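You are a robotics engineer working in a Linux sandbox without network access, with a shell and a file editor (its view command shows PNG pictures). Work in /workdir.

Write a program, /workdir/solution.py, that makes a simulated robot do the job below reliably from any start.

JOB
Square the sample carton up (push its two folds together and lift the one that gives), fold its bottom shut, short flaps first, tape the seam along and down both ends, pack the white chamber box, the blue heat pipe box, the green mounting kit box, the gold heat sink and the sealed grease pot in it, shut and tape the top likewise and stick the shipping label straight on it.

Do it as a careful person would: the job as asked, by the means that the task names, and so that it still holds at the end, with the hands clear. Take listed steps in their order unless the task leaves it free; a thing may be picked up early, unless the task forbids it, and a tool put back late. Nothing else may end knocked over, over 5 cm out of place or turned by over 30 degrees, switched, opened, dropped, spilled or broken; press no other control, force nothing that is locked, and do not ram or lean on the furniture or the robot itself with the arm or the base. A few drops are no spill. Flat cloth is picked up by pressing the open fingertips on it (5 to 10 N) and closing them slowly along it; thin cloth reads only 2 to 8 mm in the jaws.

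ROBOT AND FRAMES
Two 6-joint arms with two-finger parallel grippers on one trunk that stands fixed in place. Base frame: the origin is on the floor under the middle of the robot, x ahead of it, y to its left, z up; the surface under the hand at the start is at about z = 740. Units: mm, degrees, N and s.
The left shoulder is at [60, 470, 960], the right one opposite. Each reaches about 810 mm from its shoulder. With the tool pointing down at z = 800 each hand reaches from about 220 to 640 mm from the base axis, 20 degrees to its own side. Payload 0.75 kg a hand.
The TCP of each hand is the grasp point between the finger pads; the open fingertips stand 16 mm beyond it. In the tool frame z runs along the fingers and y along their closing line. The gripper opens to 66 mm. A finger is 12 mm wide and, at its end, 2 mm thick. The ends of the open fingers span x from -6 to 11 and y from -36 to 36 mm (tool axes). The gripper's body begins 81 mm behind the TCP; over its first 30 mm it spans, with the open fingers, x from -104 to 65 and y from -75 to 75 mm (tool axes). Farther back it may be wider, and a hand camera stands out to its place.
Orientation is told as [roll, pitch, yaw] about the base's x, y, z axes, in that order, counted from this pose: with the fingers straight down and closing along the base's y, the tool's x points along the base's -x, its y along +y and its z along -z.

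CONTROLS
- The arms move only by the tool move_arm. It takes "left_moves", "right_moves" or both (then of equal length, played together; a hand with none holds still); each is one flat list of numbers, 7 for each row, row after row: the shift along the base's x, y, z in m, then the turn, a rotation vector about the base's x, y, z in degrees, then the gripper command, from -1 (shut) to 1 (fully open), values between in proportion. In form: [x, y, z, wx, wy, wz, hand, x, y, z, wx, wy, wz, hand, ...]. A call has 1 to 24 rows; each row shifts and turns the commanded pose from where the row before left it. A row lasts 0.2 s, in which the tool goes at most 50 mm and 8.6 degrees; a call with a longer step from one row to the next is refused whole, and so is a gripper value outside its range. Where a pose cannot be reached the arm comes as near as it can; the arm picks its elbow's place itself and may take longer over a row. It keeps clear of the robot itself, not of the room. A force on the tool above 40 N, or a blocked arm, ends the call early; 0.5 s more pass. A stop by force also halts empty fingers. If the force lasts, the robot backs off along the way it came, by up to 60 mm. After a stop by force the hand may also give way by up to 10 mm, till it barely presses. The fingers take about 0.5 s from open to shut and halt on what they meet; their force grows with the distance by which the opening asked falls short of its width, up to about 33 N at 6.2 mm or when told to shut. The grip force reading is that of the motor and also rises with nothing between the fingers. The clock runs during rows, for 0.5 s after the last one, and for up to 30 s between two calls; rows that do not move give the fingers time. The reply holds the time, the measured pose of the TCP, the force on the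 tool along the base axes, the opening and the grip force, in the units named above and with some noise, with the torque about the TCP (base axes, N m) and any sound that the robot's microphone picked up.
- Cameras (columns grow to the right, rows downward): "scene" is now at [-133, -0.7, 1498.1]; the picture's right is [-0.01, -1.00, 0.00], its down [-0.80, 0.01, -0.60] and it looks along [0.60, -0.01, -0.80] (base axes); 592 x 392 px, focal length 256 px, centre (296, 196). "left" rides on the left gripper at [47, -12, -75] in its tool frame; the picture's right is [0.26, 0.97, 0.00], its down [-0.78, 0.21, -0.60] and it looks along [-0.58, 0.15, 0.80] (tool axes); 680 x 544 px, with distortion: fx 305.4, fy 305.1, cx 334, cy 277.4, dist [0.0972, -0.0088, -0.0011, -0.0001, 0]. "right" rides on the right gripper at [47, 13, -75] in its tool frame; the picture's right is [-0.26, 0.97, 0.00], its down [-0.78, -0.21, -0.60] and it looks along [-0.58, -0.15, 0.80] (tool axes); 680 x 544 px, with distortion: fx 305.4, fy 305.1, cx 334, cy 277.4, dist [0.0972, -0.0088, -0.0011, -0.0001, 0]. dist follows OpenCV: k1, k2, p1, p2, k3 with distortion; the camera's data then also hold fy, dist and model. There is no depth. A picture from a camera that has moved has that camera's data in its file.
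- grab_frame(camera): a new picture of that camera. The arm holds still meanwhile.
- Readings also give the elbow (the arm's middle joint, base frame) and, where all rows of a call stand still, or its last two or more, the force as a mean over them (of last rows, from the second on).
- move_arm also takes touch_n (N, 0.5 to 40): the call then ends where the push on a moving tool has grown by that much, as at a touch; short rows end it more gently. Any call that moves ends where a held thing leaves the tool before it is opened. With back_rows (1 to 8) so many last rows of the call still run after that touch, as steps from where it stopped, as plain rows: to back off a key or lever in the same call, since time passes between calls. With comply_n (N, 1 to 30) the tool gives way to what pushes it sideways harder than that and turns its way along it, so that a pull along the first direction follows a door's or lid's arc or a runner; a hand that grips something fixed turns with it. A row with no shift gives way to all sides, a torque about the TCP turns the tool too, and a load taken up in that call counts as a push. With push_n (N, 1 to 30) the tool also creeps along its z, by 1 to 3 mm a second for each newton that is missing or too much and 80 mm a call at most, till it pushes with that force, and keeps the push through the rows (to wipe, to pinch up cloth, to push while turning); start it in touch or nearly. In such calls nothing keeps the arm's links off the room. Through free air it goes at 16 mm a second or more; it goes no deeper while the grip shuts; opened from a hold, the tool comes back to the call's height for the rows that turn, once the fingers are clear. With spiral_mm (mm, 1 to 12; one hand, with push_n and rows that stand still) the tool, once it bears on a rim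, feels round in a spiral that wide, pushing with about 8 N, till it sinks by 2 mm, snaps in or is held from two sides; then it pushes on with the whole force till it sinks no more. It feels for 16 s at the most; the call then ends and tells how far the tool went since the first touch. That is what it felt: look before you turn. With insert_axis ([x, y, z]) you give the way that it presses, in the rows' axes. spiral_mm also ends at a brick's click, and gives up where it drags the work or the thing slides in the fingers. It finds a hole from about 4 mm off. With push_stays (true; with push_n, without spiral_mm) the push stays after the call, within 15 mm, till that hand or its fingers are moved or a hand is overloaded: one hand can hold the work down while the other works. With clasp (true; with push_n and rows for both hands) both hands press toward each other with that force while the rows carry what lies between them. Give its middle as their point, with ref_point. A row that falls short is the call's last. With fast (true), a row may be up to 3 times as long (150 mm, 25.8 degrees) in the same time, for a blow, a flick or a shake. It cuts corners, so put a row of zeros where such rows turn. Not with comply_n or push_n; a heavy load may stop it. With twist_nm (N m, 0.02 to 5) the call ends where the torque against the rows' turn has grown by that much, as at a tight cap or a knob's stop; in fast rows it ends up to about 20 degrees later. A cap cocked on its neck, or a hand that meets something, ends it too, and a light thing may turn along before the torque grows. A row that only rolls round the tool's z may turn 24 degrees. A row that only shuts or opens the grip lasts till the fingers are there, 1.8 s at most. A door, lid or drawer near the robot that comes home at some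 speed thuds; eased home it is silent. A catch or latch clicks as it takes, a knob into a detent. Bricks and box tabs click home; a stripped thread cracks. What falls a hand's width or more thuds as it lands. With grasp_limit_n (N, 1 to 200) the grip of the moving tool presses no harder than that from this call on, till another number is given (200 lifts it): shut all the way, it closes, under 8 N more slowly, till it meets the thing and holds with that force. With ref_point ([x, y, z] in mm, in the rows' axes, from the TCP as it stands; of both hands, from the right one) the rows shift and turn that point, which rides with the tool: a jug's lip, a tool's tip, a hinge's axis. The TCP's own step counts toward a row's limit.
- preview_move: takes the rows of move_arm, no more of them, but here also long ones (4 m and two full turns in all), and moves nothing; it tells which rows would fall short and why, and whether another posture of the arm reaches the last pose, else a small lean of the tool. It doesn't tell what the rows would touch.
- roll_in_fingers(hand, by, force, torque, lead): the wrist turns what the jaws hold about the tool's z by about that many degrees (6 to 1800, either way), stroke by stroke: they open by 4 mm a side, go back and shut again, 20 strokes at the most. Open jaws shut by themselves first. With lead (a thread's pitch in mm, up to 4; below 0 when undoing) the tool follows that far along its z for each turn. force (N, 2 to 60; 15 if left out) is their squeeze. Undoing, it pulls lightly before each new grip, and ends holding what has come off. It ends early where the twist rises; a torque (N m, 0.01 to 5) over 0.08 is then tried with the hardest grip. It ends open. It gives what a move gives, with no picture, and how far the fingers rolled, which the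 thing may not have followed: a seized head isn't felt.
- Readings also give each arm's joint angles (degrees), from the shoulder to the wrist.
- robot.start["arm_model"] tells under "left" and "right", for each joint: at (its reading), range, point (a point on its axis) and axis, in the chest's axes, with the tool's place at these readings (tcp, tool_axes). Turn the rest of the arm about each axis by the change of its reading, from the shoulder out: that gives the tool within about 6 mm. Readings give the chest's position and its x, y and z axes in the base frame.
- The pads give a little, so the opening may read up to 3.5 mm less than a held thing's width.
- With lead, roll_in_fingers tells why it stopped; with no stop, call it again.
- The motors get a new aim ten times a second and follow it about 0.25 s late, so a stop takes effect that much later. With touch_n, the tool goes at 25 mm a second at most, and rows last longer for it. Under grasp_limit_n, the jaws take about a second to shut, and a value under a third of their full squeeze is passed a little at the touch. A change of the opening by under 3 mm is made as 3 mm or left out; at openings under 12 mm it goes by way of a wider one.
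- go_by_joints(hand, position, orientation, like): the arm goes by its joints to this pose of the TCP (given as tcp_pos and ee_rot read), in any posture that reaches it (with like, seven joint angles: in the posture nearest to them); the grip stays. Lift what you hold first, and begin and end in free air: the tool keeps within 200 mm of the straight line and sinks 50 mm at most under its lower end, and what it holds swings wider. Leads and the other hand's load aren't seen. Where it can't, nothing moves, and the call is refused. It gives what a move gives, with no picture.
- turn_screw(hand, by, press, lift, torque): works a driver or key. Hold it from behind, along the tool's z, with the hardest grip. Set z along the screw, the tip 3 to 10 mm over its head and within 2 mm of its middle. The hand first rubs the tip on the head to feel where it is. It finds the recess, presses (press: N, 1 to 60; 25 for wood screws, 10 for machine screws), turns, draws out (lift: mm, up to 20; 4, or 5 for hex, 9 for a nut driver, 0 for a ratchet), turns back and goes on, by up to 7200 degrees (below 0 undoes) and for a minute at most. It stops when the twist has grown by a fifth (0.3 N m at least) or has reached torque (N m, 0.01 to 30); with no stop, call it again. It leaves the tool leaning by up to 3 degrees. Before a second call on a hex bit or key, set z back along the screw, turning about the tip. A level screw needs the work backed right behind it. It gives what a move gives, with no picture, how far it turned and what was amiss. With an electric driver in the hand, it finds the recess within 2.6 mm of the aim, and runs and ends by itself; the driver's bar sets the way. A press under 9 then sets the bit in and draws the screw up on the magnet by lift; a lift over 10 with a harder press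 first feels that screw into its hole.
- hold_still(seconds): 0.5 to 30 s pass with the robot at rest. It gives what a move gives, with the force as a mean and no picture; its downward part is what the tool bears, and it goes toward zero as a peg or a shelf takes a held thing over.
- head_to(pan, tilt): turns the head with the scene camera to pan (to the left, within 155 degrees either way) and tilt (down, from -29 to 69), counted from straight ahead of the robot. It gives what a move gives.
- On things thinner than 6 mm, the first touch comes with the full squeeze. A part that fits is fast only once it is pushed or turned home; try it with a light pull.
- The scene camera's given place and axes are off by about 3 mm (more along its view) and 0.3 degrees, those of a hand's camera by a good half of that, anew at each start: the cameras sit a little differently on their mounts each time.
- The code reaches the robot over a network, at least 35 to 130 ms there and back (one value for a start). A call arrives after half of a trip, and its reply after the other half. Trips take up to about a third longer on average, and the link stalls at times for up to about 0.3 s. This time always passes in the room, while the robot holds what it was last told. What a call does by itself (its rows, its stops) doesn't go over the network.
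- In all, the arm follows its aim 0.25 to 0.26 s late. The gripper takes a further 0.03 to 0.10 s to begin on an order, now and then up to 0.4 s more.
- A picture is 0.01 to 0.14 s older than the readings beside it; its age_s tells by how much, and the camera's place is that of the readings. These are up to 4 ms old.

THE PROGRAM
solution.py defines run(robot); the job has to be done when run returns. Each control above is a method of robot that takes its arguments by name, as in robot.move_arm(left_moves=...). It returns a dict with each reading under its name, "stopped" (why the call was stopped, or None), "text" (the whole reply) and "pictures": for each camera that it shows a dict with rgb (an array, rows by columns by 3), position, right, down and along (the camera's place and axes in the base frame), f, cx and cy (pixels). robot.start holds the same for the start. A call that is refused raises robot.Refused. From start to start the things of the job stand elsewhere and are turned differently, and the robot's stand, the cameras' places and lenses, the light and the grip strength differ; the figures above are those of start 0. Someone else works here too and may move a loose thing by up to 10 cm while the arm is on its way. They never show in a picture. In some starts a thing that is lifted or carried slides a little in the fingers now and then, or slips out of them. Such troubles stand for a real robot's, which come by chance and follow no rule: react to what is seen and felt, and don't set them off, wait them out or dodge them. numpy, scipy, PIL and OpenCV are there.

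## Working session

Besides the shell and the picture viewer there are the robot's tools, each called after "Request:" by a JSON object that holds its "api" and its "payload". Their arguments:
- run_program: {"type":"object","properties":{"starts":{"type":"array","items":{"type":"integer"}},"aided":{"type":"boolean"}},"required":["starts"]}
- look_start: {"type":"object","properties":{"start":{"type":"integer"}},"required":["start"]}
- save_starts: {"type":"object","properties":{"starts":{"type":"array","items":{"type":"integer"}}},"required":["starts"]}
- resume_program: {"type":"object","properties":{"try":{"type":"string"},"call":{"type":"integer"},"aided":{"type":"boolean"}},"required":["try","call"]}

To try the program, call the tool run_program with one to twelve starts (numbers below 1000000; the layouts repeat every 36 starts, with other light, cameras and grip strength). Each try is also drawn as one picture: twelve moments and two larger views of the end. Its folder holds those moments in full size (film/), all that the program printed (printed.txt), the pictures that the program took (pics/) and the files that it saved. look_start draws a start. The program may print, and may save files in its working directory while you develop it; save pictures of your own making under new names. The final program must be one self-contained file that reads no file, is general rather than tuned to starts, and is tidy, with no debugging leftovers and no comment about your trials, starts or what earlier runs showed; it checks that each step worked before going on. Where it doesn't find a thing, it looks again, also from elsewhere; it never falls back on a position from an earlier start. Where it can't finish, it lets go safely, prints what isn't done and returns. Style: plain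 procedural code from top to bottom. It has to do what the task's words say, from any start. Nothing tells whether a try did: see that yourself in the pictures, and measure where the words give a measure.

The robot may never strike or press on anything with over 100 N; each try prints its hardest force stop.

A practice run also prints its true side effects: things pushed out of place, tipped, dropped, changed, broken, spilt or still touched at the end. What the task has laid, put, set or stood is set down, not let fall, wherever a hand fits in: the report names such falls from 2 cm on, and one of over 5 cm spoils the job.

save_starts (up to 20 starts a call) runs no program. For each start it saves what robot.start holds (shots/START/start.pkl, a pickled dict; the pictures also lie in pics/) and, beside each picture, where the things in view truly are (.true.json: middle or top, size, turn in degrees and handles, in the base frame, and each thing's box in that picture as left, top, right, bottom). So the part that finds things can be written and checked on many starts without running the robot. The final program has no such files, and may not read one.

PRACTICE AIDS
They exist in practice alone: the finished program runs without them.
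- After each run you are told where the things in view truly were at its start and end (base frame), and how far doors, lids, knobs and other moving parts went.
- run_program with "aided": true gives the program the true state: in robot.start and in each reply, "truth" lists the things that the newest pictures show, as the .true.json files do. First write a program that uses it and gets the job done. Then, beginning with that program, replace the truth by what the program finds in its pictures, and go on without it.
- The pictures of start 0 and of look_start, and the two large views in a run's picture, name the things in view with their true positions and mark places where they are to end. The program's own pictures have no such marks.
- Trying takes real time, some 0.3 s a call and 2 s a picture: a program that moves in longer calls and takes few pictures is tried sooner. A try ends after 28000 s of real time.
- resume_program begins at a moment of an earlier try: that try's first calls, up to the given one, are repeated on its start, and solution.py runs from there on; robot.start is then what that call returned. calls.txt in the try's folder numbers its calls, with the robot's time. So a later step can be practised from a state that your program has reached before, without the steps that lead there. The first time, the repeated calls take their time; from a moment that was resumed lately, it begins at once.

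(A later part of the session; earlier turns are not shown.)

```bash
cd /workdir; cat fin/5_carton.py fin/6_goods.py
```

```text
def between(keys, step=30):
    """States of the carton, in small steps through the given ones."""
    states = keys[:1]
    for a, b in zip(keys, keys[1:]):
        turn = turn_of(b[1] @ a[1].T); n = int(max(np.linalg.norm(b[0] - a[0]) / step, (np.linalg.norm(turn) + abs(b[2] - a[2])) / 6.5)) + 1
        states += [(a[0] + (b[0] - a[0]) * t, turn_by(turn * t) @ a[1], a[2] + (b[2] - a[2]) * t) for t in np.arange(1, n + 1) / n]
    return states
def carton_near(place, by, turn):
    p, R, _ = S['carton']
    return np.linalg.norm(p[:2] - place[:2]) < by and abs(wrap(yaw_of(R) - place[2])) < turn
def rim_of(carton):
    """Points round the flat carton's edge."""
    spots = [(x, 0, z) for x in range(-205, 206, 41) for z in (-137, 137)] + [(x, 0, z) for x in (-205, 205) for z in (-90, -45, 0, 45, 90)]
    return carton[0] + A(*spots) @ carton[1].T
def drag_way():
    """States of the flat carton on the way to where it is opened that keeps it clearest of the gun and the feeder."""
    start = A(*S['carton'][0][:2], yaw_of(S['carton'][1])); end = S['flat at']; fixed = S['things']['gun'] + S['things']['label'] + S['things']['leaflet']
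    ways = [between([lying(*start), lying(*start + (end - start) * A(shift, shift, turn)), lying(*end)], 20) for shift, turn in ((0.5, 0.5), (0.9, 0.3), (0.3, 0.9))]
    return max(ways, key=lambda way: min(25, box_gap(np.array([rim_of(state) for state in way[1:]]), fixed).min()))
def place_flat():
    """Drags the flat carton under two fingertips to where both hands can open it."""
    see_carton(lying)
    if carton_near(S['flat at'], 14, 4): return
    way = drag_way()
    def hand(h, state, z):
        tip = (state[0] + state[1] @ A(125 * SIDE[h], 0, -15)) * A(1, 1, 0) + (TABLE + 10 + z) * UP
        return at_tip(tip, leaning(unit(A(-0.25, -SIDE[h], 0)), 24), 0)
    ways = {h: [hand(h, way[0], z) for z in (55, 12, 0)] + [hand(h, state, -12) for state in way + way[-1:]] + [hand(h, way[-1], z) for z in (0, 15, 60)] for h in HANDS}
    reach(**ways); track(20, **{h: poses[1:] for h, poses in ways.items()})
    see_carton(lying, near=S['flat at'])
    need(carton_near(S['flat at'], 25, 7), 'the flat carton did not come along')
def square_up():
    """The left hand backs one fold while the right pushes the other, lifts it, and bends the walls past square."""
    see_carton(lying); p, R, start = S['carton']
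    if start > 75: return
    e = R[:, 0]; a = np.cross(UP, e); c = p * A(1, 1, 0) + TABLE * UP - 20 * a + 85 * (1 - cos(start)) * e; gap = 40; floor = np.zeros(3)
    def backing(out, z, tilt=18): return at_tip(c - (205 + out) * e + z * UP, leaning(-e, tilt), 50, -3)
    def fork(tip, tilt=25):
        axes = frame(-e * sin(tilt) - UP * cos(tilt), x=-a)
        return at_tip(tip + floor, axes, gap, y=np.sign(axes[:, 1] @ e) * gap / 2)
    def beside(out, z): return fork(c + (205 + out) * e + z * UP)
    def arc(t, up=0):
        tilt = np.interp(t, (20, 60, 100, 160), (25, 40, 40, 10)); wall = max(t, 90 - tilt); fold = c + (35 + WIDE * cos(t)) * e + (4 + WIDE * sin(t)) * UP
        seat = CARD * (e * sin(t) - UP * cos(t)) - (e * cos(wall) + UP * sin(wall)) * (gap * sin(tilt) - CARD * (1 + cos(t))) / sin(wall)
        squeeze = np.interp(t, (9, 25, 50, 70), (22, 13, 2, 0)) * unit(c - 205 * e - fold)
        return fork(fold + seat * np.interp(t, (10, 35), (0, 1)) + squeeze + (up - np.interp(t, (66, 84, 95, 120), (0, 3, 3, 0))) * UP, tilt)
    def backed_at(t): return backing(np.interp(t, (30, 50, 88), (-5, -3, 1)), np.interp(t, (30, 88), (4, 13)), np.interp(t, (24, 88), (18, 44)))
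    if start < 8:
        reach(right=[beside(14, 70), arc(88), arc(138)], left=[backing(12, 70)]); go(step=20, right=beside(14, 15), left=backing(12, 18)); settle(*HANDS)
        go(step=7, wait=1, right=beside(14, -5), left=backing(12, 2)); floor[2] = lag('right')[2] - 5
        go(step=9, wait=1, right=beside(12, 9)); S['trim']['right'][2] -= lag('right')[2]
        go(step=6, right=beside(-19, 9), left=backing(-5, 3)); track(right=[arc(t) for t in (3.5, 5, 7, 9, 12)]); track(right=[arc(t) for t in (15, 19, 24)])
    else:
        ways = {'right': [shifted(arc(start), v) for v in (45 * e + 45 * UP, 35 * e + 10 * UP, 0)], 'left': [shifted(backed_at(start), v) for v in (60 * UP - 25 * e, 8 * UP - 20 * e, 0)]}
        reach(**ways); track(15, **ways)
    angles = [t for t in (30, 36, 42, 48, 54, 60, 66, 72, 78, 84, 88) if t > start]
    track(right=[arc(t) for t in angles], left=[backed_at(t) for t in angles])
    track(left=[shifted(goal('left'), up * UP - out * e) for out, up in ((8, 3), (18, 14), (35, 40), (60, 80), (85, 120), (110, 160), (140, 190))])
    track(right=[arc(t) for t in [*np.linspace(88, 138, 10)[1:]] + [138] * 15])
    track(right=[arc(t, 2) for t in np.linspace(138, 104, 7)[1:]] + [arc(t, up) for t, up in ((98, 9), (93, 15), (88, 27), (85, 48), (85, 83))])
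    middle = c - 85 * e + 20 * a; note_carton(lying(middle[0], middle[1], yaw_of(R), 90)); see_carton(lying)
    need(75 < S['carton'][2] < 108, 'the carton did not stay open')
def clasp(ways, lifted):
    """Both hands close on the carton (first three poses), carry it, and draw off (last three)."""
    reach(**ways); go(wait=1, **{h: way[1] for h, way in ways.items()}); settle(*HANDS)
    go(step=7, wait=1, **{h: way[2] for h, way in ways.items()}); S['aloft'] = True
    track(**{h: way[3:-3] + way[-4:-3] for h, way in ways.items()}); S['aloft'] = False; note_carton(lifted)
    track(**{h: dense(way[-3:]) for h, way in ways.items()})
def stand_up():
    """Clasps the tube by its short walls and stands it bottom upward."""
    if S['carton'][1][2, 2] < 0.5:
        see_carton(lying); p, R, _ = S['carton']; end = standing(*S['fold at'])
        halfway = A(*(p + end[0])[:2] / 2, TABLE + 182), Rz((yaw_of(R) + S['fold at'][2]) / 2) @ Rx(45), 90
        way = between([(p, R, 90), (p + 40 * UP, R, 90), halfway] + [standing(*S['fold at'], up=up) for up in (20, 10, 4, -2)])
        def hand(h, carton, off, up=0):
            normal, w = A(SIDE[h], 0, 0), A(0, -0.9, 0.436); axes = carton[1] @ frame(w * sin(6) - normal * cos(6), x=w + 0.5 * normal)
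            return at_tip(carton[0] + carton[1] @ (normal * (LONG / 2 + CARD + off) + A(0, 35, 0)) + up * UP, axes, 66, -3)
        clasp({h: [hand(h, way[0], 40, 70), hand(h, way[0], 22)] + [hand(h, state, -15) for state in way] + [hand(h, way[-1], *off) for off in ((6, 0), (25, 0), (45, 70))] for h in HANDS}, end)
    see_carton(standing)
def hinge_of(carton, wall):
    """The middle of the hinge of a wall's upper flap, and its axes: along the hinge, inward, and out of the tube."""
    p, R, angle = carton; middle, axes, half = carton_boards(angle)[3 * wall]
    return p + R @ (middle + half[2] * UP), R @ axes
def on_flap(wall, fold, radius, off=0):
    """A point off the outer face of a wall's upper flap when that is folded in so far."""
    hinge, axes = hinge_of(S['carton'], wall); inward, out = axes[:, 1], axes[:, 2]
    return hinge + radius * (out * cos(fold) + inward * sin(fold)) + (CARD / 2 + off) * (out * sin(fold) - inward * cos(fold))
def long_wall(h): return 1 - int(SIDE[h])
def short_wall(h): return 2 - int(SIDE[h])
def fold_short():
    """Bends both short flaps far down, so that they spring back to level."""
    def hand(h, fold, off=0):
        tip = on_flap(short_wall(h), fold, np.interp(fold, (0, 90, 120, 160), (58, 47, 47, 55)), off)
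        return at_tip(tip, leaning(SIDE[h] * S['carton'][1][:, 0], np.interp(fold, (0, 80, 125, 160), (52, 40, 36, 8))), 0, np.interp(fold, (35, 60), (-3, 8)))
    ways = {h: [shifted(hand(h, 0, 25), 50 * UP), hand(h, 0, 25), hand(h, 0, 8)] + [hand(h, fold) for fold in np.linspace(8, 153, 15)] for h in HANDS}
    reach(**ways); track(**{h: dense(way) for h, way in ways.items()}); rest(4)
    missed = max(np.linalg.norm(lag(h)) for h in HANDS)
    track(**{h: [hand(h, fold) for fold in np.linspace(153, 75, 7)[1:]] + [backed(hand(h, 75), by) for by in (30, 70)] for h in HANDS})
    see_carton(standing, 0, 88)
    need(missed < 20, 'the short flaps did not go down')
def steer():
    """Takes the standing carton by its long flaps and turns it so that its seam suits the hand that tapes."""
    see_carton(standing, 0, 88); p, R, angle = S['carton']
    if carton_near(S['tape at'], 15, 5): return
    way = between([S['carton'], (p + 10 * UP, R, angle), standing(*S['tape at'], up=10), standing(*S['tape at'], up=-1)]); ways = {}
    def pinch(h, carton):
        hinge, axes = hinge_of(carton, long_wall(h))
        return hinge + axes @ A(25, 0, FLAP - 11), frame(-axes @ A(sin(42), 0, cos(42)), x=axes[:, 0]), None
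    for h in HANDS:
        held = [pinch(h, state) for state in way]
        ways[h] = [shifted(backed(held[0], 15), 42 * UP, 56)] + held + [shifted(held[-1], 48 * UP, 56)]
    reach(**ways); go(step=15, wait=1, **{h: poses[1] for h, poses in ways.items()}); jaws(left=0, right=0)
    track(**{h: poses[2:-1] + poses[-2:-1] for h, poses in ways.items()}); note_carton(way[-1], (0, 0), (88, 88))
    jaws(left=56, right=56); go(step=20, **{h: poses[-1] for h, poses in ways.items()})
    see_carton(standing, 0, 88)
    need(carton_near(S['tape at'], 25, 8), 'the carton did not turn with the hands')
def long_hand(h, fold, off=0, along=0):
    """The hand that pushes its long flap inward."""
    _, R, _ = S['carton']; tip = on_flap(long_wall(h), fold, np.interp(fold, (0, 90), (58, 50)), off) + along * R[:, 0]
    return at_tip(tip, leaning(-SIDE[h] * R[:, 1], np.interp(fold, (0, 90), (48, 42)) - 8 * SIDE[h]), 0, np.interp(fold, (35, 60), (-3, 8)))
def release_long(posture, along):
    """Holds the long flaps down till their creases have set, lets them rise, and checks that they stay over the short ones."""
    rest(4)
    track(**{h: [long_hand(h, fold, 0, along[h]) for fold in (80, 65, 50, 40)] + [backed(long_hand(h, 40, 0, along[h]), by) for by in (25, 50)] for h in HANDS})
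    note_carton(S['carton'], (52, 52), (88, 88))
    need(see_carton(posture, 52, 88).min() > 35, 'the long flaps did not fold')
def fold_long():
    ways = {h: [shifted(long_hand(h, 0, 25), 50 * UP), long_hand(h, 0, 25), long_hand(h, 0, 8)] + [long_hand(h, fold) for fold in np.linspace(8, 97, 10)] for h in HANDS}
    reach(**ways); track(**{h: dense(way) for h, way in ways.items()})
    release_long(standing, {'left': 0, 'right': 0})
def turn_over():
    """Clasps the long walls, turns the carton end over end and stands it on its taped bottom."""
    if S['carton'][0][2] > TABLE + FLAP:
        see_carton(standing, 90, 90); p, R, _ = S['carton']; end = upright(*S['pack at']); low = end[0][2]
        def hand(h, share, z, off=-10):
            normal, w = A(0, -SIDE[h], 0), Ry(210) @ UP; lean = np.interp(share, (0, 1), (-12, 20))
            C = Rz(yaw_of(R) + wrap(S['pack at'][2] - yaw_of(R)) * share) @ Ry(-180 * share); middle = A(*(p + (end[0] - p) * share)[:2], z)
            return at_tip(middle + C @ (normal * (WIDE / 2 + CARD / 2 + off) - 18 * UP), C @ frame(-normal * cos(lean) - w * sin(lean), x=-w), 66, np.interp(share, (0.2, 0.55), (-3, 8)))
        rising = [(0, p[2] + z) for z in (0, 25, 50)] + [(share, TABLE + 200) for share in np.linspace(0.02, 0.9, 21)]
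        sinking = [(0.94, low + 125), (0.97, low + 95)] + [(1, low + z) for z in (65, 40, 20, 10, 4, -2)] + [(1, low, 6), (1, low + 5, 25), (1, low + 130, 45)]
        clasp({h: [shifted(hand(h, 0, p[2], 40), 90 * UP), hand(h, 0, p[2], 22)] + [hand(h, *state) for state in rising + sinking] for h in HANDS}, end)
    see_carton(upright)
def fold_out():
    """Bends the long top flaps outward, which makes room for the hands."""
    def hand(h, fold, radius, off=0): return at_tip(on_flap(long_wall(h), fold, radius, -CARD - off), leaning(-SIDE[h] * S['carton'][1][:, 1], 30), 0, 8)
    bent = [(fold, np.interp(fold, (-85, 0), (52, 62)), np.interp(fold, (-35, 0), (0, 14))) for fold in np.linspace(0, -86, 10)]
    ways = {h: [shifted(hand(h, 0, 64, 30), 55 * UP), hand(h, 0, 64, 30)] + [hand(h, *state) for state in bent] for h in HANDS}
    reach(**ways); track(25, **{h: dense(way) for h, way in ways.items()}); rest(4)
    track(**{h: [hand(h, fold, 55) for fold in (-70, -55, -40)] + [shifted(hand(h, -30, 60), z * UP) for z in (15, 50)] for h in HANDS})
    note_carton(S['carton'], (-46, -46))
    need(see_carton(upright, -46).max() < -25, 'the long flaps did not stay out')
def shut_top():
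    """Folds the short flaps, holds both with the left hand's open fingers, and folds the long ones over them."""
    see_carton(upright, -44); p, R, _ = S['carton']; e, a = R[:, 0], R[:, 1]; along = {'left': -25, 'right': 65}
    def short(h, fold, off=0):
        lean = UP - SIDE[h] * 0.42 * a + SIDE[h] * e * np.interp(fold, (0, 70), (0.3, 0.3 if h == 'right' else 0))
        tip = on_flap(short_wall(h), fold, np.interp(fold, (0, 90), (60, 52 if h == 'right' else 62)), off + np.interp(fold, (0, 70), (3, 0)))
        return at_tip(tip - SIDE[h] * 38 * a, frame(-lean, x=-SIDE[h] * a), 0)
    def wedge(x, z, jaw=66): return at_tip(p + R @ A(x, 38, HALF[1] + z), short('left', 90)[1], jaw)
    ways = {h: [shifted(short(h, 0, 22), 55 * UP), short(h, 0, 22)] + [short(h, fold) for fold in np.linspace(0, 105 + 5 * SIDE[h], 12)] for h in HANDS}
    reach(**ways); track(25, **{h: dense(way) for h, way in ways.items()})
    track(12, left=[wedge(-42, -9, 30)] + [wedge(x, z) for x, z in ((-24, -9), (-10, -12), (0, -15), (0, -22), (0, -22))])
    track(25, right=[shifted(short('right', 90), R @ A(*by)) for by in ((0, 0, 0), (15, -15, 30), (20, -60, 85))])
    for h in ('right', 'left'):
        way = [backed(long_hand(h, -62, 10, along[h]), 70), long_hand(h, -62, 10, along[h])] + [long_hand(h, fold, 0, along[h]) for fold in np.linspace(-52, 94, 14)]
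        track(30, **{h: dense([shifted(goal(h), 0, 0), shifted(way[0], 35 * UP), way[0]])}); settle(h); track(30, **{h: dense(way)})
        if h == 'right': track(20, left=[wedge(0, 10), wedge(0, 50, 0), shifted(wedge(0, 90, 0), 40 * a)])
    release_long(upright, along)
SLOTS = {'white': (-38, -25, 0, 90), 'gold': (38, -38, 0, 90), 'green': (38, 39, 0, 90), 'pot': (-38, 53, 0, 90), 'blue': (0, -12, 30, 0)}
FLOOR = TABLE + 2 * CARD
def turned(box, by): return box[0], box[1] @ Rz(by), box[2]
def hold_on(box, lean, jaw):
    """The hand that grips a box across its width and leans along its length."""
    middle, R, half = box
    return at_tip(middle + (half[2] - 17 + 0.1 * abs(lean)) * UP - 6 * sin(lean) * R[:, 0], R @ Ry(lean) @ DOWN, jaw)
def pick_way(box, lean, jaw=66):
    grip = hold_on(box, lean, jaw)
    return [shifted(backed(grip, 25), 55 * UP), shifted(backed(grip, 8), 18 * UP), grip]
def put_way(box, lean, carton=None):
    """The poses that set a held box down there, on the table or in the carton."""
    grip = hold_on(box, lean, 0); above = [60 * UP]
    if carton:
        e = carton[1][:, 0]; inward = -0.5 * e * (e @ (box[0] - carton[0])); over = FLOOR + 2 * HALF[0] + FLAP + 15 - box[0][2] + box[2][2]
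        above = [inward + over * UP, inward + 52 * UP, 40 * UP]
    return [shifted(grip, by) for by in above + [15 * UP, 0]]
def ease_of(h, poses, boxes):
    """How freely the hand follows the poses, or None if it cannot."""
    Q = [ik(h, pose, margin=4) for pose in poses]
    if any(q is None for q in Q): return None
    Q = np.array(Q); room = min(Q[:, 2].min() - 24, Q[:, 4].min() - 12)
    if room < 0 or np.abs(np.diff(Q, axis=0)).max() > 50: return None
    return min(room, 15) + 2 * min(clearance(h, Q, boxes, 66, False).min(), 12)
def finger_spots(box): return box[0] + np.outer((-1, 1), box[1][:, 1]) * min(36, box[2][1] + 14)
def neighbours(name): return [box for thing in SIZES if thing != name and thing in S['places'] for box in S['things'][thing]] + ROOM['robot']
def best_move(name, box, targets, boxes, carton=None, hands=HANDS):
    """The freest way to bring a thing to one of the targets (cost, box): score, hand, grip's turn, lean, target."""
    skews = (0,) if carton or name == 'white' else (0, -10, 10, -20, 20)[:3 if name == 'gold' else 5]
    grips = [(turn, 0) for turn in range(0, 360, 20)] if name == 'pot' else [(turn + skew, abs(skew)) for turn in (0, 180) for skew in skews]
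    grips = [(turn, cost + 3 * max(0, 12 - box_gap(finger_spots(turned(box, turn)), neighbours(name)).min())) for turn, cost in grips]
    least = min(cost for _, cost in grips); best = (-99,)
    for h in hands:
        for lean in range(-55, 56, 5):
            picks = [(ease_of(h, pick_way(turned(box, turn), lean), boxes), turn, cost) for turn, cost in grips]
            here, turn = max([(ease - cost + least, turn) for ease, turn, cost in picks if ease is not None], default=(-99, 0))
            for cost, target in targets if here > -60 else ():
                for end in (target, turned(target, 180)):
                    there = ease_of(h, put_way(end, lean, carton), boxes)
                    if there is None: continue
                    score = min(here, there) + 0.2 * (here + there) - 0.15 * abs(lean) - cost
                    if score > best[0]: best = score, h, turn, lean, end
    return best
def move_into(name, box, carton, hands=HANDS):
    """The best move that packs a thing from there."""
    x, y, z, turn = SLOTS[name]; half = SIZES[name] / 2
    slot = carton[0] * A(1, 1, 0) + carton[1] @ A(x, y, FLOOR + z + half[2]), carton[1] @ Rz(turn), half
    return best_move(name, box, [(0, slot)], obstacles('carton', *SIZES) + shape(carton, (-72, -72), (-12, -12)), carton, hands)
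def footprint(box):
    middle, R, half = box
    return middle + A(*[(x, y, 0) for x in np.linspace(-1, 1, 7) for y in (-1, 0, 1)]) * half @ R.T
def free_spots(name, region, keep_out):
    """Boxes for a thing within the region that lie well on the table, outside keep_out, with room for fingers all round."""
    others = neighbours(name); fingers = np.vstack([finger_spots(box) for box in others]); spots = []
    for x, y, _ in level_grid(0, region, 25).reshape(-1, 3):
        for yaw in range(0, 180, 180 if name == 'pot' else 30):
            spot = solid(name, x, y, yaw); foot = footprint(spot)
            if foot[:, 0].min() < S['near edge'] + 15 or foot[:, 1].max() > S['left edge'] - 15 or box_gap(foot, keep_out).min() < 8: continue
            room = min(box_gap(foot, others).min() - 8, box_gap(finger_spots(spot), others).min() - 4, box_gap(fingers, [spot]).min() - 4)
            if room > 8: spots.append((spot, room))
    return spots
def set_aside(name, keep_out):
    """Moves a thing to where it can wait and be packed from, or, if no hand can, to where the other hand can take over."""
    box = S['things'][name][0]; boxes = obstacles(*SIZES); solids = grown(obstacles('table', *SIZES), 14); waiting = []
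    def effort(spot, room): return 0.01 * np.linalg.norm(spot[0] - box[0]) + 0.04 * np.linalg.norm(spot[0] - A(340, 470, TABLE)) - 0.15 * min(room, 25)
    spots = sorted(free_spots(name, (260, 660, 170, 620), solids + keep_out), key=lambda pair: effort(*pair)); move = (-99,)
    for spot, room in spots[:60:3] + spots[60::9]:
        if len(waiting) < 10 and move_into(name, spot, upright(*S['pack at']), ['left'])[0] > 12: waiting.append((effort(spot, room), spot))
    if waiting: move = best_move(name, box, [(cost - waiting[0][0], spot) for cost, spot in waiting], boxes)
    if move[0] < 0:
        region = (290, 560, -300, 260); spots = [spot for spot, _ in free_spots(name, region, solids)]
        eases = [max(ease_of('left', pick_way(turned(spot, turn), lean), boxes) or 0 for turn in (0, 180) for lean in (-25, 0, 25)) for spot in spots]
        spots = sorted((spot for spot, ease in zip(spots, eases) if ease > 28), key=lambda spot: np.linalg.norm(spot[0] - shoulder('right')))[:40:2]
        move = max(move, best_move(name, box, [(8, spot) for spot in spots], boxes), key=lambda move: move[0])
    need(move[0] > -25, f'no hand can move the {name} thing')
    move_good(name, *move[1:]); note(name, (*move[4][0][:2], yaw_of(move[4][1])))
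def set_down(h, way, jaw):
    """Lowers the held thing along the way, lets go and comes back up. Tells by how much it stayed too high."""
    track(30, **{h: dense(way[:-1]) + way[-2:-1]}); settle(h); track(10, **{h: [shifted(way[-1], -3 * UP)] * 2})
    high = lag(h)[2] - 3; carry(h); S['way back'] = None; jaws(**{h: jaw}); track(30, **{h: dense([shifted(pose, 0, jaw) for pose in way[::-1]])})
    return high
def move_good(name, h, turn, lean, target, carton=None):
    """Picks a thing up, after a last look from just above it, and sets it down at the target."""
    size = SIZES[name]; planned = turned(S['things'][name][0], turn); skew = 0 if name == 'pot' else wrap(turn, 180); jaw = min(66, size[1] + 22 + abs(skew))
    park(other(h)); travel(**{h: (ik(h, pick_way(planned, lean)[0]), 66)}); close_look(h, name)
    box = S['things'][name][0]; change = 0 if name == 'pot' else wrap(yaw_of(box[1]) + turn - yaw_of(planned[1]), 180)
    need(np.linalg.norm(box[0] - planned[0]) < 25 and abs(change) < 20, f'the {name} thing has been moved')
    box = box[0], planned[1] @ Rz(change), box[2]; _, close, grip = pick_way(box, lean, jaw)
    settle(h); track(25, **{h: [close] * 2}); settle(h); track(12, **{h: [grip] * 2}); jaws(**{h: 0}); forget(name)
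    need(abs(width(h) - size[1] + 0.5) < 4, f'the grip missed the {name} thing')
    middle, along = grip[1].T @ (box[0] - grip[0]), grip[1].T @ box[1][:, 0]; ends = np.linspace(-1, 1, int(size[0] / size[1]) + 2) * (size[0] - 0.6 * size[1]) / 2
    carry(h, middle, 0.1, A(*[(*middle + x * along, size[1] / 2) for x in ends])); S['way back'] = h, put_way(box, lean)
    way = put_way(target, lean, carton); track(25, **{h: [shifted(grip, z * UP, 0) for z in (30, 65)]}); travel(**{h: (ik(h, way[0]), 0)})
    need(width(h) > size[1] - 6, f'the {name} thing slipped out')
    return set_down(h, way, min(66, size[1] + 12))
def know(names):
    lost = [name for name in names if name not in S['places']]
    if lost: seek(lost, [overview()])
def work_space():
    """Boxes round all that the carton and the hands sweep over the table before the packing."""
    x, y, _ = S['flat at']
    return [block((100, -330, 0), (x + 170, 195, 999)), block((x - 160, y, 0), (x + 160, y + 235, 999)), block((x - 75, y, 0), (x + 30, y + 345, 999))]
def clear_table():
    """Sets aside every good that is in the carton's way, or that could not be reached once the carton stands."""
    for _ in range(12):
        know(SIZES); sweep = [(p, Rz(yaw_of(R)), A(212, 144, 99)) for p, R, _ in drag_way()[1:]]; keep_out = work_space() + sweep
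        def in_the_way(name):
            box = S['things'][name][0]
            return box_gap(footprint(box), keep_out).min() < 0 or move_into(name, box, upright(*S['pack at']))[0] < 6
        name = next(filter(in_the_way, sorted(SIZES, key=lambda name: -S['places'][name][1])), None)
        if name is None: return
        set_aside(name, keep_out)
    raise Trouble('the table could not be cleared')
def pack():
    """Lays four goods side by side in the carton and the long blue box across them."""
    for name in SLOTS:
        for _ in range(4):
            if name in S['packed']: break
            know([thing for thing in SLOTS if thing not in S['packed']]); move = move_into(name, S['things'][name][0], S['carton'])
            if move[0] < -5: set_aside(name, []); continue
            move_good(name, *move[1:], S['carton']); S['packed'].append(name)
        need(name in S['packed'], f'the {name} thing could not be brought to the carton')
```

```bash
cd /workdir; cat fin/7_tape.py fin/8_label.py fin/9_run.py; cat dev/fv.py dev/dog.py; cat dev/devx.py
```

```text
ROLLER, GRIP, CORNER = A(141, -52, 0), A(-46, -17, -6), A(141, -63, -29)
GUN_BALLS = A(*[(x, -17, 0, 15) for x in (-140, -115, -90, -65)], *[(*p, 30) for p in ring(33, 8, 0, 30)[::4]], (100, -30, 0, 30), (128, -42, 0, 29))
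GUN_HELD = A(GRIP[0], GRIP[2], 10, 0)
def carry_gun(x, kg=0.35):
    middle, R = gun_in_tool(x); S['gun held'] = x
    carry('right', middle, kg, np.column_stack([middle + GUN_BALLS[:, :3] @ R.T, GUN_BALLS[:, 3]]))
def holding(p, R, x=None):
    """The pose of the hand that puts the held gun at p, R."""
    middle, axes = gun_in_tool(S['gun held'] if x is None else x); tool = R @ axes.T
    return p - tool @ middle, tool, 0
def gun_way(place):
    """The grip on the lying gun, and the poses that roll it upright on its roller's end and lift it."""
    p, R = solid('gun', *place)[:2]
    def grip(roll): return p + R @ GRIP, R @ Rx(roll) @ gun_in_tool(GUN_HELD)[1].T, 50
    def suits(roll): return all(q is not None and q[3] < 0 for q in (ik('right', backed(grip(roll), by), -1, 3) for by in (0, 70)))
    def rolled(by, up=0): return holding(p + R @ CORNER - R @ Rx(by) @ CORNER + up * A(0, 0.45, 1), Rz(-up / 7) @ R @ Rx(by), GUN_HELD)
    roll = next(filter(suits, range(4, 30, 2)), None)
    need(roll is not None, 'the tape gun cannot be reached')
    return grip(roll), [rolled(by) for by in np.linspace(roll, 57, 8)], [rolled(57, up) for up in (10, 30, 60, 100, 140)]
def take_gun():
    know(['gun']); before = S['places']['gun']; grip, _, _ = gun_way(before)
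    travel(right=(ik('right', backed(grip, 70), -1), 50)); close_look('right', 'gun'); place = S['places']['gun']
    need(np.all(np.abs(wrap(place - before)) < 25), 'the tape gun has been moved')
    grip, rolling, lifting = gun_way(place); settle('right'); go(step=15, wait=1, right=grip); jaws(right=0); forget('gun')
    need(abs(width('right') - 21.8) < 4, 'the grip missed the tape gun')
    S['gun home'] = place; carry_gun(GUN_HELD, 0.1); track(14, right=rolling); carry_gun(GUN_HELD); track(25, right=lifting); measure_gun()
def measure_gun():
    """Sees how the gun hangs in the fingers."""
    x, miss = find_held_gun(look('right'), A(-48, -6, -2, 0))
    need(miss < 1.5 and width('right') > 17, 'the tape gun is not well in the fingers')
    carry_gun(x)
def put_gun():
    grip, rolling, lifting = gun_way(S['gun home'])
    travel(right=(solve('right', lifting[-1]), 0)); track(25, right=lifting[::-1]); carry_gun(S['gun held'], 0.1); track(14, right=rolling[::-1] + [shifted(grip, 0, 0)])
    carry('right'); S['gun held'] = None; jaws(right=50); go(step=20, right=backed(grip, 70)); note('gun', S['gun home'])
def gun_at(x, z, rise):
    """The roller's middle at x, z of the carton, with the handle raised by that angle from the way of the stroke."""
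    p, R, _ = S['carton']; gun = R @ A((0, 1, 0), (0, 0, -1), (-1, 0, 0)) @ Rz(90 - rise)
    return holding(p + R @ A(x, 0, z) - gun @ ROLLER, gun)
def stroke():
    """The gun's poses up the far end and over its edge, and those along the seam, down the near end, through the cut and off."""
    def far(out, down): return gun_at(END + 4 + out, TOP - down, 110)
    def top(x, rise): return gun_at(x - 8, TOP + 2, rise)
    def near(out, down, rise=30): return gun_at(-END - 18 - out, TOP - down, rise)
    wall = [far(*v) for v in ((40, 70), (20, 70), (8, 69), (-2, 63), (-11, 56), (-19, 49), (-27, 42), (-27, 33), (-27, 24), (-27, 16), (-27, 8))]
    edge = [far(*v) for v in ((-27, 0), (-26, -8), (-25, -15), (-24, -21), (-24, -21), (-24, -10), (-24, -1))] + [top(96, 102), top(85, 96)]
    seam = [top(x, np.interp(x, (-END, -70, 85), (30, 42, 96))) for x in np.linspace(85, 8 - END, 15)[1:]]
    corner = [near(*v) for v in ((-8, -3), (2, -3), (11, -2), (14, 4), (5, 7), (-5, 9), (-14, 11), (-22, 13), (-24, 20, 32), (-24, 27, 34))]
    cut = [near(*v) for v in ((-20, 31, 40), (-20, 35, 46), (-20, 38, 52), (-20, 40, 58), (-5, 42, 56), (10, 42, 54), (25, 25, 52), (35, -25, 52))]
    return wall + edge, seam + corner + cut
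def lay_tape():
    """The left hand holds the flaps down, first across the seam and then beside it, while the right draws the gun along."""
    p, R, _ = S['carton']
    def across(z): return at_tip(p + R @ A(-75, 0, TOP + z), leaning(-R[:, 0], 25), 66, 8)
    def beside(z, y=60): return at_tip(p + R @ A(0, y, TOP + z), leaning(R[:, 1], 42), 66, 8)
    reach(left=[across(75)]); go(step=12, wait=1, left=across(-16)); note_carton(S['carton'], (90, 90), (90, 90))
    first = stroke()[0][0]; travel(right=(solve('right', shifted(first, 50 * UP)), 0)); measure_gun(); rising, onward = stroke()
    track(12, right=[shifted(rising[0], -8 * UP)] + rising[:1] * 3); settle('right'); track(11, right=rising)
    go(step=15, left=across(25)); go(left=beside(25)); go(step=12, wait=1, left=beside(-20, 65))
    track(11, right=onward); go(step=15, left=beside(10)); go(left=beside(60)); park('left')
def tape_shows(cam, spots):
    """By how much the seam is more orange than the card beside it, at these (x, z) of the carton."""
    p, R, _ = S['carton']; points = p + A(*[[(x, y, z) for y in range(-60, 61, 5)] for x, z in spots]) @ R.T
    share = np.median(sample(cam['share'], project(cam, points)), axis=0)
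    return float(np.median(share[10:15]) - np.median(np.append(share[:5], share[-5:])))
def tape_gaps(posture):
    """The stretches of the seam on which no tape is seen."""
    see_carton(posture, 90, 90); p, R, _ = S['carton']; scene = look('scene'); leg = (TOP - 10, TOP - 15, TOP - 20, TOP - 25)
    stretches = {f'the top at {x}': (scene, [(x + d, TOP + 2) for d in (-10, 0, 10)]) for x in (-100, -50, 0, 50, 100)}
    stretches['the near end'] = scene, [(-END, z) for z in leg]
    for cam in view('right', p + R @ A(250, -110, 150), p + R @ A(END, 0, 20)): stretches['the far end'] = cam, [(END, z) for z in leg]
    return [name for name, (cam, spots) in stretches.items() if tape_shows(cam, spots) < 0.05]
def tape_seam(posture):
    take_gun(); lay_tape(); put_gun(); gaps = tape_gaps(posture)
    need(not gaps, 'no tape on ' + ', '.join(gaps))
def tape_bottom(): tape_seam(standing)
def tape_top(): tape_seam(upright)
def label_hand(label, turn, side, pitch, shift, jaw):
    """The hand whose fingers, one above the other, pinch a corner of the label's near end."""
    p, R = label; axes = R @ Rx(-pitch) @ Rz(turn)
    return at_tip(p + R @ (A(25 * np.sign(turn), -45, 0) + shift), frame(axes[:, 1], x=side * axes[:, 0]), jaw)
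def label_ways(label, target, turn, side, pitch):
    """The poses that peel the label off its feeder, and those that lay it at the target and slip out from under it."""
    back = Rz(turn) @ A(0, -1, 0)
    take = [label_hand(label, turn, side, pitch, shift, 26) for shift in (45 * back + 10 * UP, 30 * back, 0)]
    take += [label_hand(label, turn, side, pitch, A(0, -y, z), 0) for y, z in ((8, 1), (25, 4), (50, 12), (70, 35), (80, 90))]
    lay = [label_hand(target, turn, side, tilt, A(0, y, z), 0) for tilt, y, z in ((8, 7, 90), (8, 7, 55), (8, 7, 38), (9, 4, 25), (10, 2, 13))]
    lay += [label_hand(target, turn, side, 10, by * back + z * UP, 12) for by, z in ((0, 13), (15, 12), (35, 12), (60, 18), (70, 70))]
    return take, lay
def label_plan():
    """The pinch that leaves the arm most room: the label's target, both ways, and the joint angles at which they begin."""
    x, y, yaw = S['places']['label']; label = A(x, y, TABLE + 75), Rz(yaw); p, R, _ = S['carton']; boxes = obstacles('label', 'carton'); best = (-20,)
    for turn in (-70, -60, -50, -40, -30, 30, 40, 50, 60, 70):
        target = p + R @ A(0, -41, TOP), R @ Rz(-90 * np.sign(turn))
        for side in (1, -1):
            for pitch in (14, 20, 26, 32, 40):
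                ways = label_ways(label, target, turn, side, pitch); plans = [plan('right', way) for way in ways]
                if any(Q is None for Q, _ in plans): continue
                room = min(min(room, 12, clearance('right', Q, boxes, 26).min() - 5) for Q, room in plans)
                score = room - 0.1 * pitch - 0.03 * abs(abs(turn) - 50) - 3 * sum(Q[0, 4] < 0 for Q, _ in plans)
                if score > best[0]: best = score, target, *ways, *[Q[0] for Q, _ in plans]
    need(len(best) > 1, 'the label cannot be reached')
    return best[1:]
def label_shows():
    """How well the left hand's camera sees a label lying on the carton's right long flap."""
    p, R, _ = S['carton']; middle = p + R @ A(0, -41, TOP + 2); cams = [overview()] + view('left', middle + A(0, 70, 250), middle)
    return locate(cams, 'stuck label', [], middle, 45, middle[2])[1]
def stick_label():
    see_carton(upright, 90, 90); know(['label']); x, y, _ = S['places']['label']
    if view('right', (x - 110, y - 30, TABLE + 290), (x, y, TABLE + 75)): close_look('right', 'label')
    target, take, lay, over_feeder, over_carton = label_plan(); a = S['carton'][1][:, 1]
    def thumb(y, z, x=0): return at_tip(target[0] + target[1] @ A(x, y, z) - 0.2 * min(z, 0) * a, leaning(a, 30), 0, 8)
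    def dab(y, x=0): return [thumb(y, z, x) for z in (14, -11, -11, 14)]
    travel(right=(over_feeder, 26)); settle('right'); track(15, right=take[1:2] * 2); settle('right'); track(10, right=take[2:3] * 2)
    jaws(right=0); track(12, right=take[3:]); carry('right', balls=A((0, 0, 45, 35), (0, 0, 85, 50)))
    travel(right=(over_carton, 0)); carry('right'); settle('right'); track(15, right=lay[1:2] * 2); settle('right'); track(8, right=lay[2:5] + lay[4:5])
    reach(left=[thumb(42, 50)]); track(12, left=dab(42) + dab(20) + dab(0)[:3])
    track(8, right=lay[5:6] * 2 + lay[6:8]); track(20, right=lay[8:])
    spots = [(-20, 0), (-36, 0)] + [(y, x) for y in (-49, 49) for x in (-24, 0, 24)]
    track(12, left=[thumb(0, 14)] + [pose for spot in spots for pose in dab(*spot)] + [thumb(49, 60, 24)])
    need(label_shows() > 0.5, 'the label is not seen on the carton')
def begin(robot):
    S.update(robot=robot, reply=robot.start, things={'leaflet': []}, places={}, packed=[], unsure=set(), aloft=False, pan=0)
    S.update({key: {} for key in ('aim', 'goal', 'way', 'trim', 'load', 'held')}); S['gun held'] = S['way back'] = None
    S.update(offset={h: np.zeros(6) for h in HANDS}, fix={name: np.zeros(6) for name in HANDS + ('scene',)}, jaw={h: 66.0 for h in HANDS})
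    for h in HANDS: carry(h); take_stock(h)
    S['reply'] = robot.head_to(pan=0, tilt=52)
def let_go():
    """Sets down whatever the hands still hold, opens them and draws them clear."""
    if S['gun held'] is not None and width('right') > 15:
        for h in ('right', 'left'): draw_back(h, 40 * UP)
        park('left'); put_gun()
    if S['way back'] and width(S['way back'][0]) > 15:
        h, way = S['way back']; draw_back(h, 60 * UP); travel(**{h: (solve(h, way[0]), 0)}); set_down(h, way, 66)
    for _ in range(10 * S['aloft']):
        go(step=10, wait=1, **{h: shifted(goal(h), -15 * UP) for h in HANDS})
        if min(lag(h)[2] for h in HANDS) > 5: break
    S['aloft'] = False; S['gun held'] = S['way back'] = None
    for h in HANDS:
        carry(h); jaws(**{h: min(66, max(S['jaw'][h], width(h) + 14))})
    for h in HANDS: draw_back(h, 15 * UP - 45 * goal(h)[1][:, 2])
    park(*HANDS)
def draw_back(h, by):
    if np.abs(S['goal'][h] - PARKED[h]).max() > 4 and ik(h, shifted(goal(h), by), np.sign(S['goal'][h][4])) is not None: go(step=12, **{h: shifted(goal(h), by)})
STEPS = ((survey, 3, 'finding the things'), (clear_table, 6, 'clearing the table'), (place_flat, 3, 'laying the flat carton ready'), (square_up, 4, 'squaring the carton up'), (stand_up, 2, 'standing it bottom upward'), (fold_short, 2, 'folding the short bottom flaps'), (steer, 3, 'turning it for the tape'), (fold_long, 2, 'folding the long bottom flaps'), (tape_bottom, 3, 'taping the bottom'), (turn_over, 2, 'turning the carton over'), (fold_out, 2, 'opening its top'), (pack, 8, 'packing the goods'), (shut_top, 2, 'shutting the top'), (tape_top, 3, 'taping the top'), (stick_label, 2, 'sticking the label on'))
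def succeeds(step, tries):
    """Does a step; after a failure it lets go and begins it anew."""
    for _ in range(tries):
        try:
            step(); return True
        except (Trouble, S['robot'].Refused) as trouble: print(f'{step.__name__}: {trouble}')
        try: let_go()
        except (Trouble, S['robot'].Refused) as trouble: print(f'letting go: {trouble}')
    return False
def run(robot):
    begin(robot)
    for n, (step, tries, _) in enumerate(STEPS):
        if not succeeds(step, tries):
            print('Not done: ' + '; '.join(words for _, _, words in STEPS[n:]) + '.'); return
    park(*HANDS); print('The carton is packed, taped and labelled.')
"""offline helpers for the final code"""
import json,glob,re,sys,pickle,time,os
for f in sorted(glob.glob('/workdir/fin/[1-9]_*.py')): exec(open(f).read())
np.set_printoptions(suppress=True,linewidth=200,precision=1); cv2.setNumThreads(1)
def load(f):
    j=json.load(open(f[:-4]+'.json')); j['rgb']=cv2.imread(f)[:,:,::-1]; return camera_of(j)
def truth(st):
    return {t['name']:t for c in ('scene','left','right') for t in json.load(open(f'/workdir/shots/{st%36}/pics/000_{c}.true.json'))['things']}
def sheet(name,ims,cols):
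    ims=[np.clip(i,0,255).astype(np.uint8) for i in ims]; h=max(i.shape[0] for i in ims); w=max(i.shape[1] for i in ims)
    ims=[cv2.copyMakeBorder(i,0,h-i.shape[0],0,w-i.shape[1],0) for i in ims]
    while len(ims)%cols: ims.append(ims[0]*0)
    cv2.imwrite(f'/workdir/v/{name}.png',np.vstack([np.hstack(ims[i:i+cols]) for i in range(0,len(ims),cols)]))
def calls(run): return pickle.load(open(f'/workdir/runs/{run}/calls.pkl','rb'))
def jo(r,h): return np.array(r[h+'_joint angles'],float)[[0,1,3,4,5,6]]*A(SIDE[h],1,1,SIDE[h],1,SIDE[h])
def run_cams(run):
    fs=[f for f in sorted(glob.glob(f'/workdir/runs/{run}/pics/*.png')) if not f.split('/')[-1].startswith('000')]
    C=calls(run); out=[]; last=None; n=sum(c[0]=='grab_frame' for c in C); fs=fs[len(fs)-n:]
    for i,(name,kw,r,st) in enumerate(C):
        if name!='grab_frame': last=r; continue
        f=fs[len(out)]; h=kw['camera']; raw=load(f); raw.update(name=h,file=f,truth={t['name']:t for t in r.get('truth',[])},reply=last,state=st); p,R=raw['p'],raw['R']; raw['told']=p,R
        if h!='scene' and last is not None:
            raw['q']=jo(last,h); t,T=fk(h,raw['q']); raw['mount']=(T.T@(p-t),T.T@R); t,T=fk(h,raw['q']+st['offset'][h]); p,R=t+T@raw['mount'][0],T@raw['mount'][1]
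        fix=st['fix'][h]; out.append(dict(raw,p=p+R@fix[:3],R=R@turn_by(fix[3:])))
    return out
def draw(cam,boards,sc=1,reach=3,im=None):
    im=cv2.resize(cam['rgb'][:,:,::-1],None,fx=sc,fy=sc) if im is None else im
    m,uv,n=outline(cam,boards,edge_marks(boards,8))
    if len(m):
        ok,s=card_edges(cam,uv,n,reach)
        for u,o in zip(uv,ok): cv2.circle(im,tuple(np.round((u+0.5)*sc-0.5).astype(int)),1,(0,255,0) if o else (0,0,255),-1)
    return im
import threading, os, sys, traceback
def watchdog(seconds):
    main = threading.main_thread().ident
    def bark():
        print('WATCHDOG'); traceback.print_stack(sys._current_frames()[main], file=sys.stdout); sys.stdout.flush(); os._exit(3)
    t = threading.Timer(seconds, bark); t.daemon = True; t.start()
np.set_printoptions(suppress=True, linewidth=220, precision=1)
CALLS = []; LOG = open('log.txt', 'w')
def log(*a): print(' '.join(str(v) for v in ['[%d]' % (len(CALLS) + S.get('call0', 0))] + [np.round(v, 2).tolist() if isinstance(v, np.ndarray) else round(v, 2) if isinstance(v, float) else v for v in a]).replace(',', '').replace('.0 ', ' ').replace('.0]', ']'), file=LOG, flush=True)
class Spy:
    def __init__(s, robot): s.r = robot; s.start = robot.start; s.Refused = robot.Refused
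    def __getattr__(s, name):
        def call(**kw):
            r = getattr(s.r, name)(**kw)
            if 'truth' in r: S['truth'] = {t['name']: t for t in r['truth']}
            if name != 'preview_move':
                CALLS.append((name, {k: v for k, v in kw.items()}, {k: v for k, v in r.items() if k not in ('pictures', 'text')}, pickle.loads(pickle.dumps({k: S.get(k) for k in ('aim', 'goal', 'offset', 'fix')}))))
                if r['stopped']: log('STOP', r['stopped'])
                extra = [l for l in r['text'].splitlines() if not any(l.startswith(k) for k in ('time_s', 'left_', 'right_', 'chest', 'head pan', 'left joints', 'right joints', 'taken', 'stops so far'))]
                if extra and not r['stopped']: log('TEXT', ' | '.join(extra)[:300])
            return r
        return call
def start_no(): return int(os.getcwd().split('start')[-1].split('_')[0])
def show(tag, *hands):
    for h in hands:
        p, R = pose(h); g, G = goal(h)
        log(tag, h[0], 'p', p.round(0), 'err', (p - g).round(1), rvof(R @ G.T).round(1), 'F', force(h), 'w', width(h), 'q', joints(h).round(0))
def carton_truth(tag=''):
    T = S.get('truth', {}); c = T.get('sample carton')
    log(tag, 'carton', (c['centre'], c['yaw'], c['tilt']) if c else None, {n[14:].replace(' flap', '').replace('bottom', 'b').replace('top', 't'): t['now'] for n, t in T.items() if 'now' in t})
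def checkpoint(name):
    n = len(CALLS) + S.get('call0', 0)
    pickle.dump({**{k: v for k, v in S.items() if k != 'robot'}, 'call0': n}, open(f'ck_{name}.pkl', 'wb')); log('CHECKPOINT', name, os.path.basename(os.getcwd()), n)
def restore(robot, run, name):
    S.update(pickle.load(open(f'/workdir/runs/{run}/ck_{name}.pkl', 'rb'))); S['robot'] = robot; S.setdefault('things', {}); S.setdefault('held', {h: np.zeros((0, 4)) for h in HANDS})
def cached(robot):
    """skip the calibration: take it from an earlier run on the same layout"""
    import glob
    begin(robot); anchor('left'); anchor('right'); park(*HANDS); S['reply'] = robot.head_to(pan=0, tilt=52)
    n = start_no(); fs = sorted(glob.glob(f'/workdir/runs/*_start{n}/ck_cal.pkl')); fs = [f for f in fs if f.split('/')[3] >= '007'] or sorted(glob.glob(f'/workdir/runs/*_start{n % 36}/ck_cal.pkl'))
    K = pickle.load(open(fs[-1], 'rb')); S['offset'] = K['offset']; S['flat'] = K['flat']
    if fs[-1].split('/')[3].endswith(f'start{n}'): S['fix'] = K['fix']
    for h in HANDS: S['goal'][h] = S['goal'][h] + S['offset'][h]
    return S['flat']
def now(*names): return [S['truth'].get('sample carton ' + n, {}).get('now') for n in names]
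def brief(tag, *hands): log(tag, *[v for h in hands for v in (h[0], (pose(h)[0] - goal(h)[0]).round().astype(int), force(h).round().astype(int))])
def run(robot):
    watchdog(WATCH)
    try: main(Spy(robot))
    except Trouble as e: log('TROUBLE', e); traceback.print_exc(file=LOG); print('TROUBLE', e)
    finally: pickle.dump(CALLS, open('calls.pkl', 'wb'))
def true_things():
    for n, t in S['truth'].items():
        if 'size' in t and 'carton' not in n:
            if 'label' in n: S['things']['feeder'] = [(A(*t['centre']) + Rz(t['yaw']) @ A(0, 14, -38), Rz(t['yaw']), A(60, 72, 38))]
            elif 'tape' not in n or 'gun' in n: S['things'][n.replace('sealed grease ', '').split()[0]] = [(A(*t['centre']), Rz(t['yaw']), A(*t['size']) / 2)]
    S['things']['leaflet'] = [(A(760, 0, 873), Ry(20), A(12, 300, 150))]
def st(tag):
    T = S['truth']; c = T.get('sample carton', {})
    brief(f"{tag} ang {angle_now()} C {c.get('centre')} {c.get('yaw')} {c.get('tilt')} {now(*[w + S.get('end', ' bottom') + ' flap' for w in ('left', 'right', 'front', 'back')]) if c.get('tilt', 0) > 45 else ''}", *HANDS)
def angle_now():
    l, b, r = now('left wall', 'back wall', 'right wall'); return l if l is not None else r if r is not None else 180 - b if b is not None else 90
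def see(lying=False):
    look('scene'); c = S['truth']['sample carton']; t = angle_now(); R = Rz(c['yaw'] - 180 * (c['yaw'] > 100)) @ Rx(90 * lying); st('see'); true_things()
    f = [[a or 0 for a in now(*[w + e + ' flap' for w in ('front', 'right', 'back', 'left')])] for e in (' top', ' bottom')]
    p = A(*c['centre']) - R @ carton_boards(t, np.zeros((2, 4)))[0][0]; S['things']['carton'] = placed(carton_boards(t, f), p, R)
    return p, R, t
def spot(name):
    t = next((t for n, t in S['truth'].items() if name in n and 'size' in t), None); c = S['truth'].get('sample carton inside')
    if t and c: log(name, (Rz(c['yaw'] - 180).T @ (A(*t['centre']) - c['top'])).round(), wrap(t['yaw'] - c['yaw']), t.get('tilt'), 'C', c['top'], c['yaw'])
```

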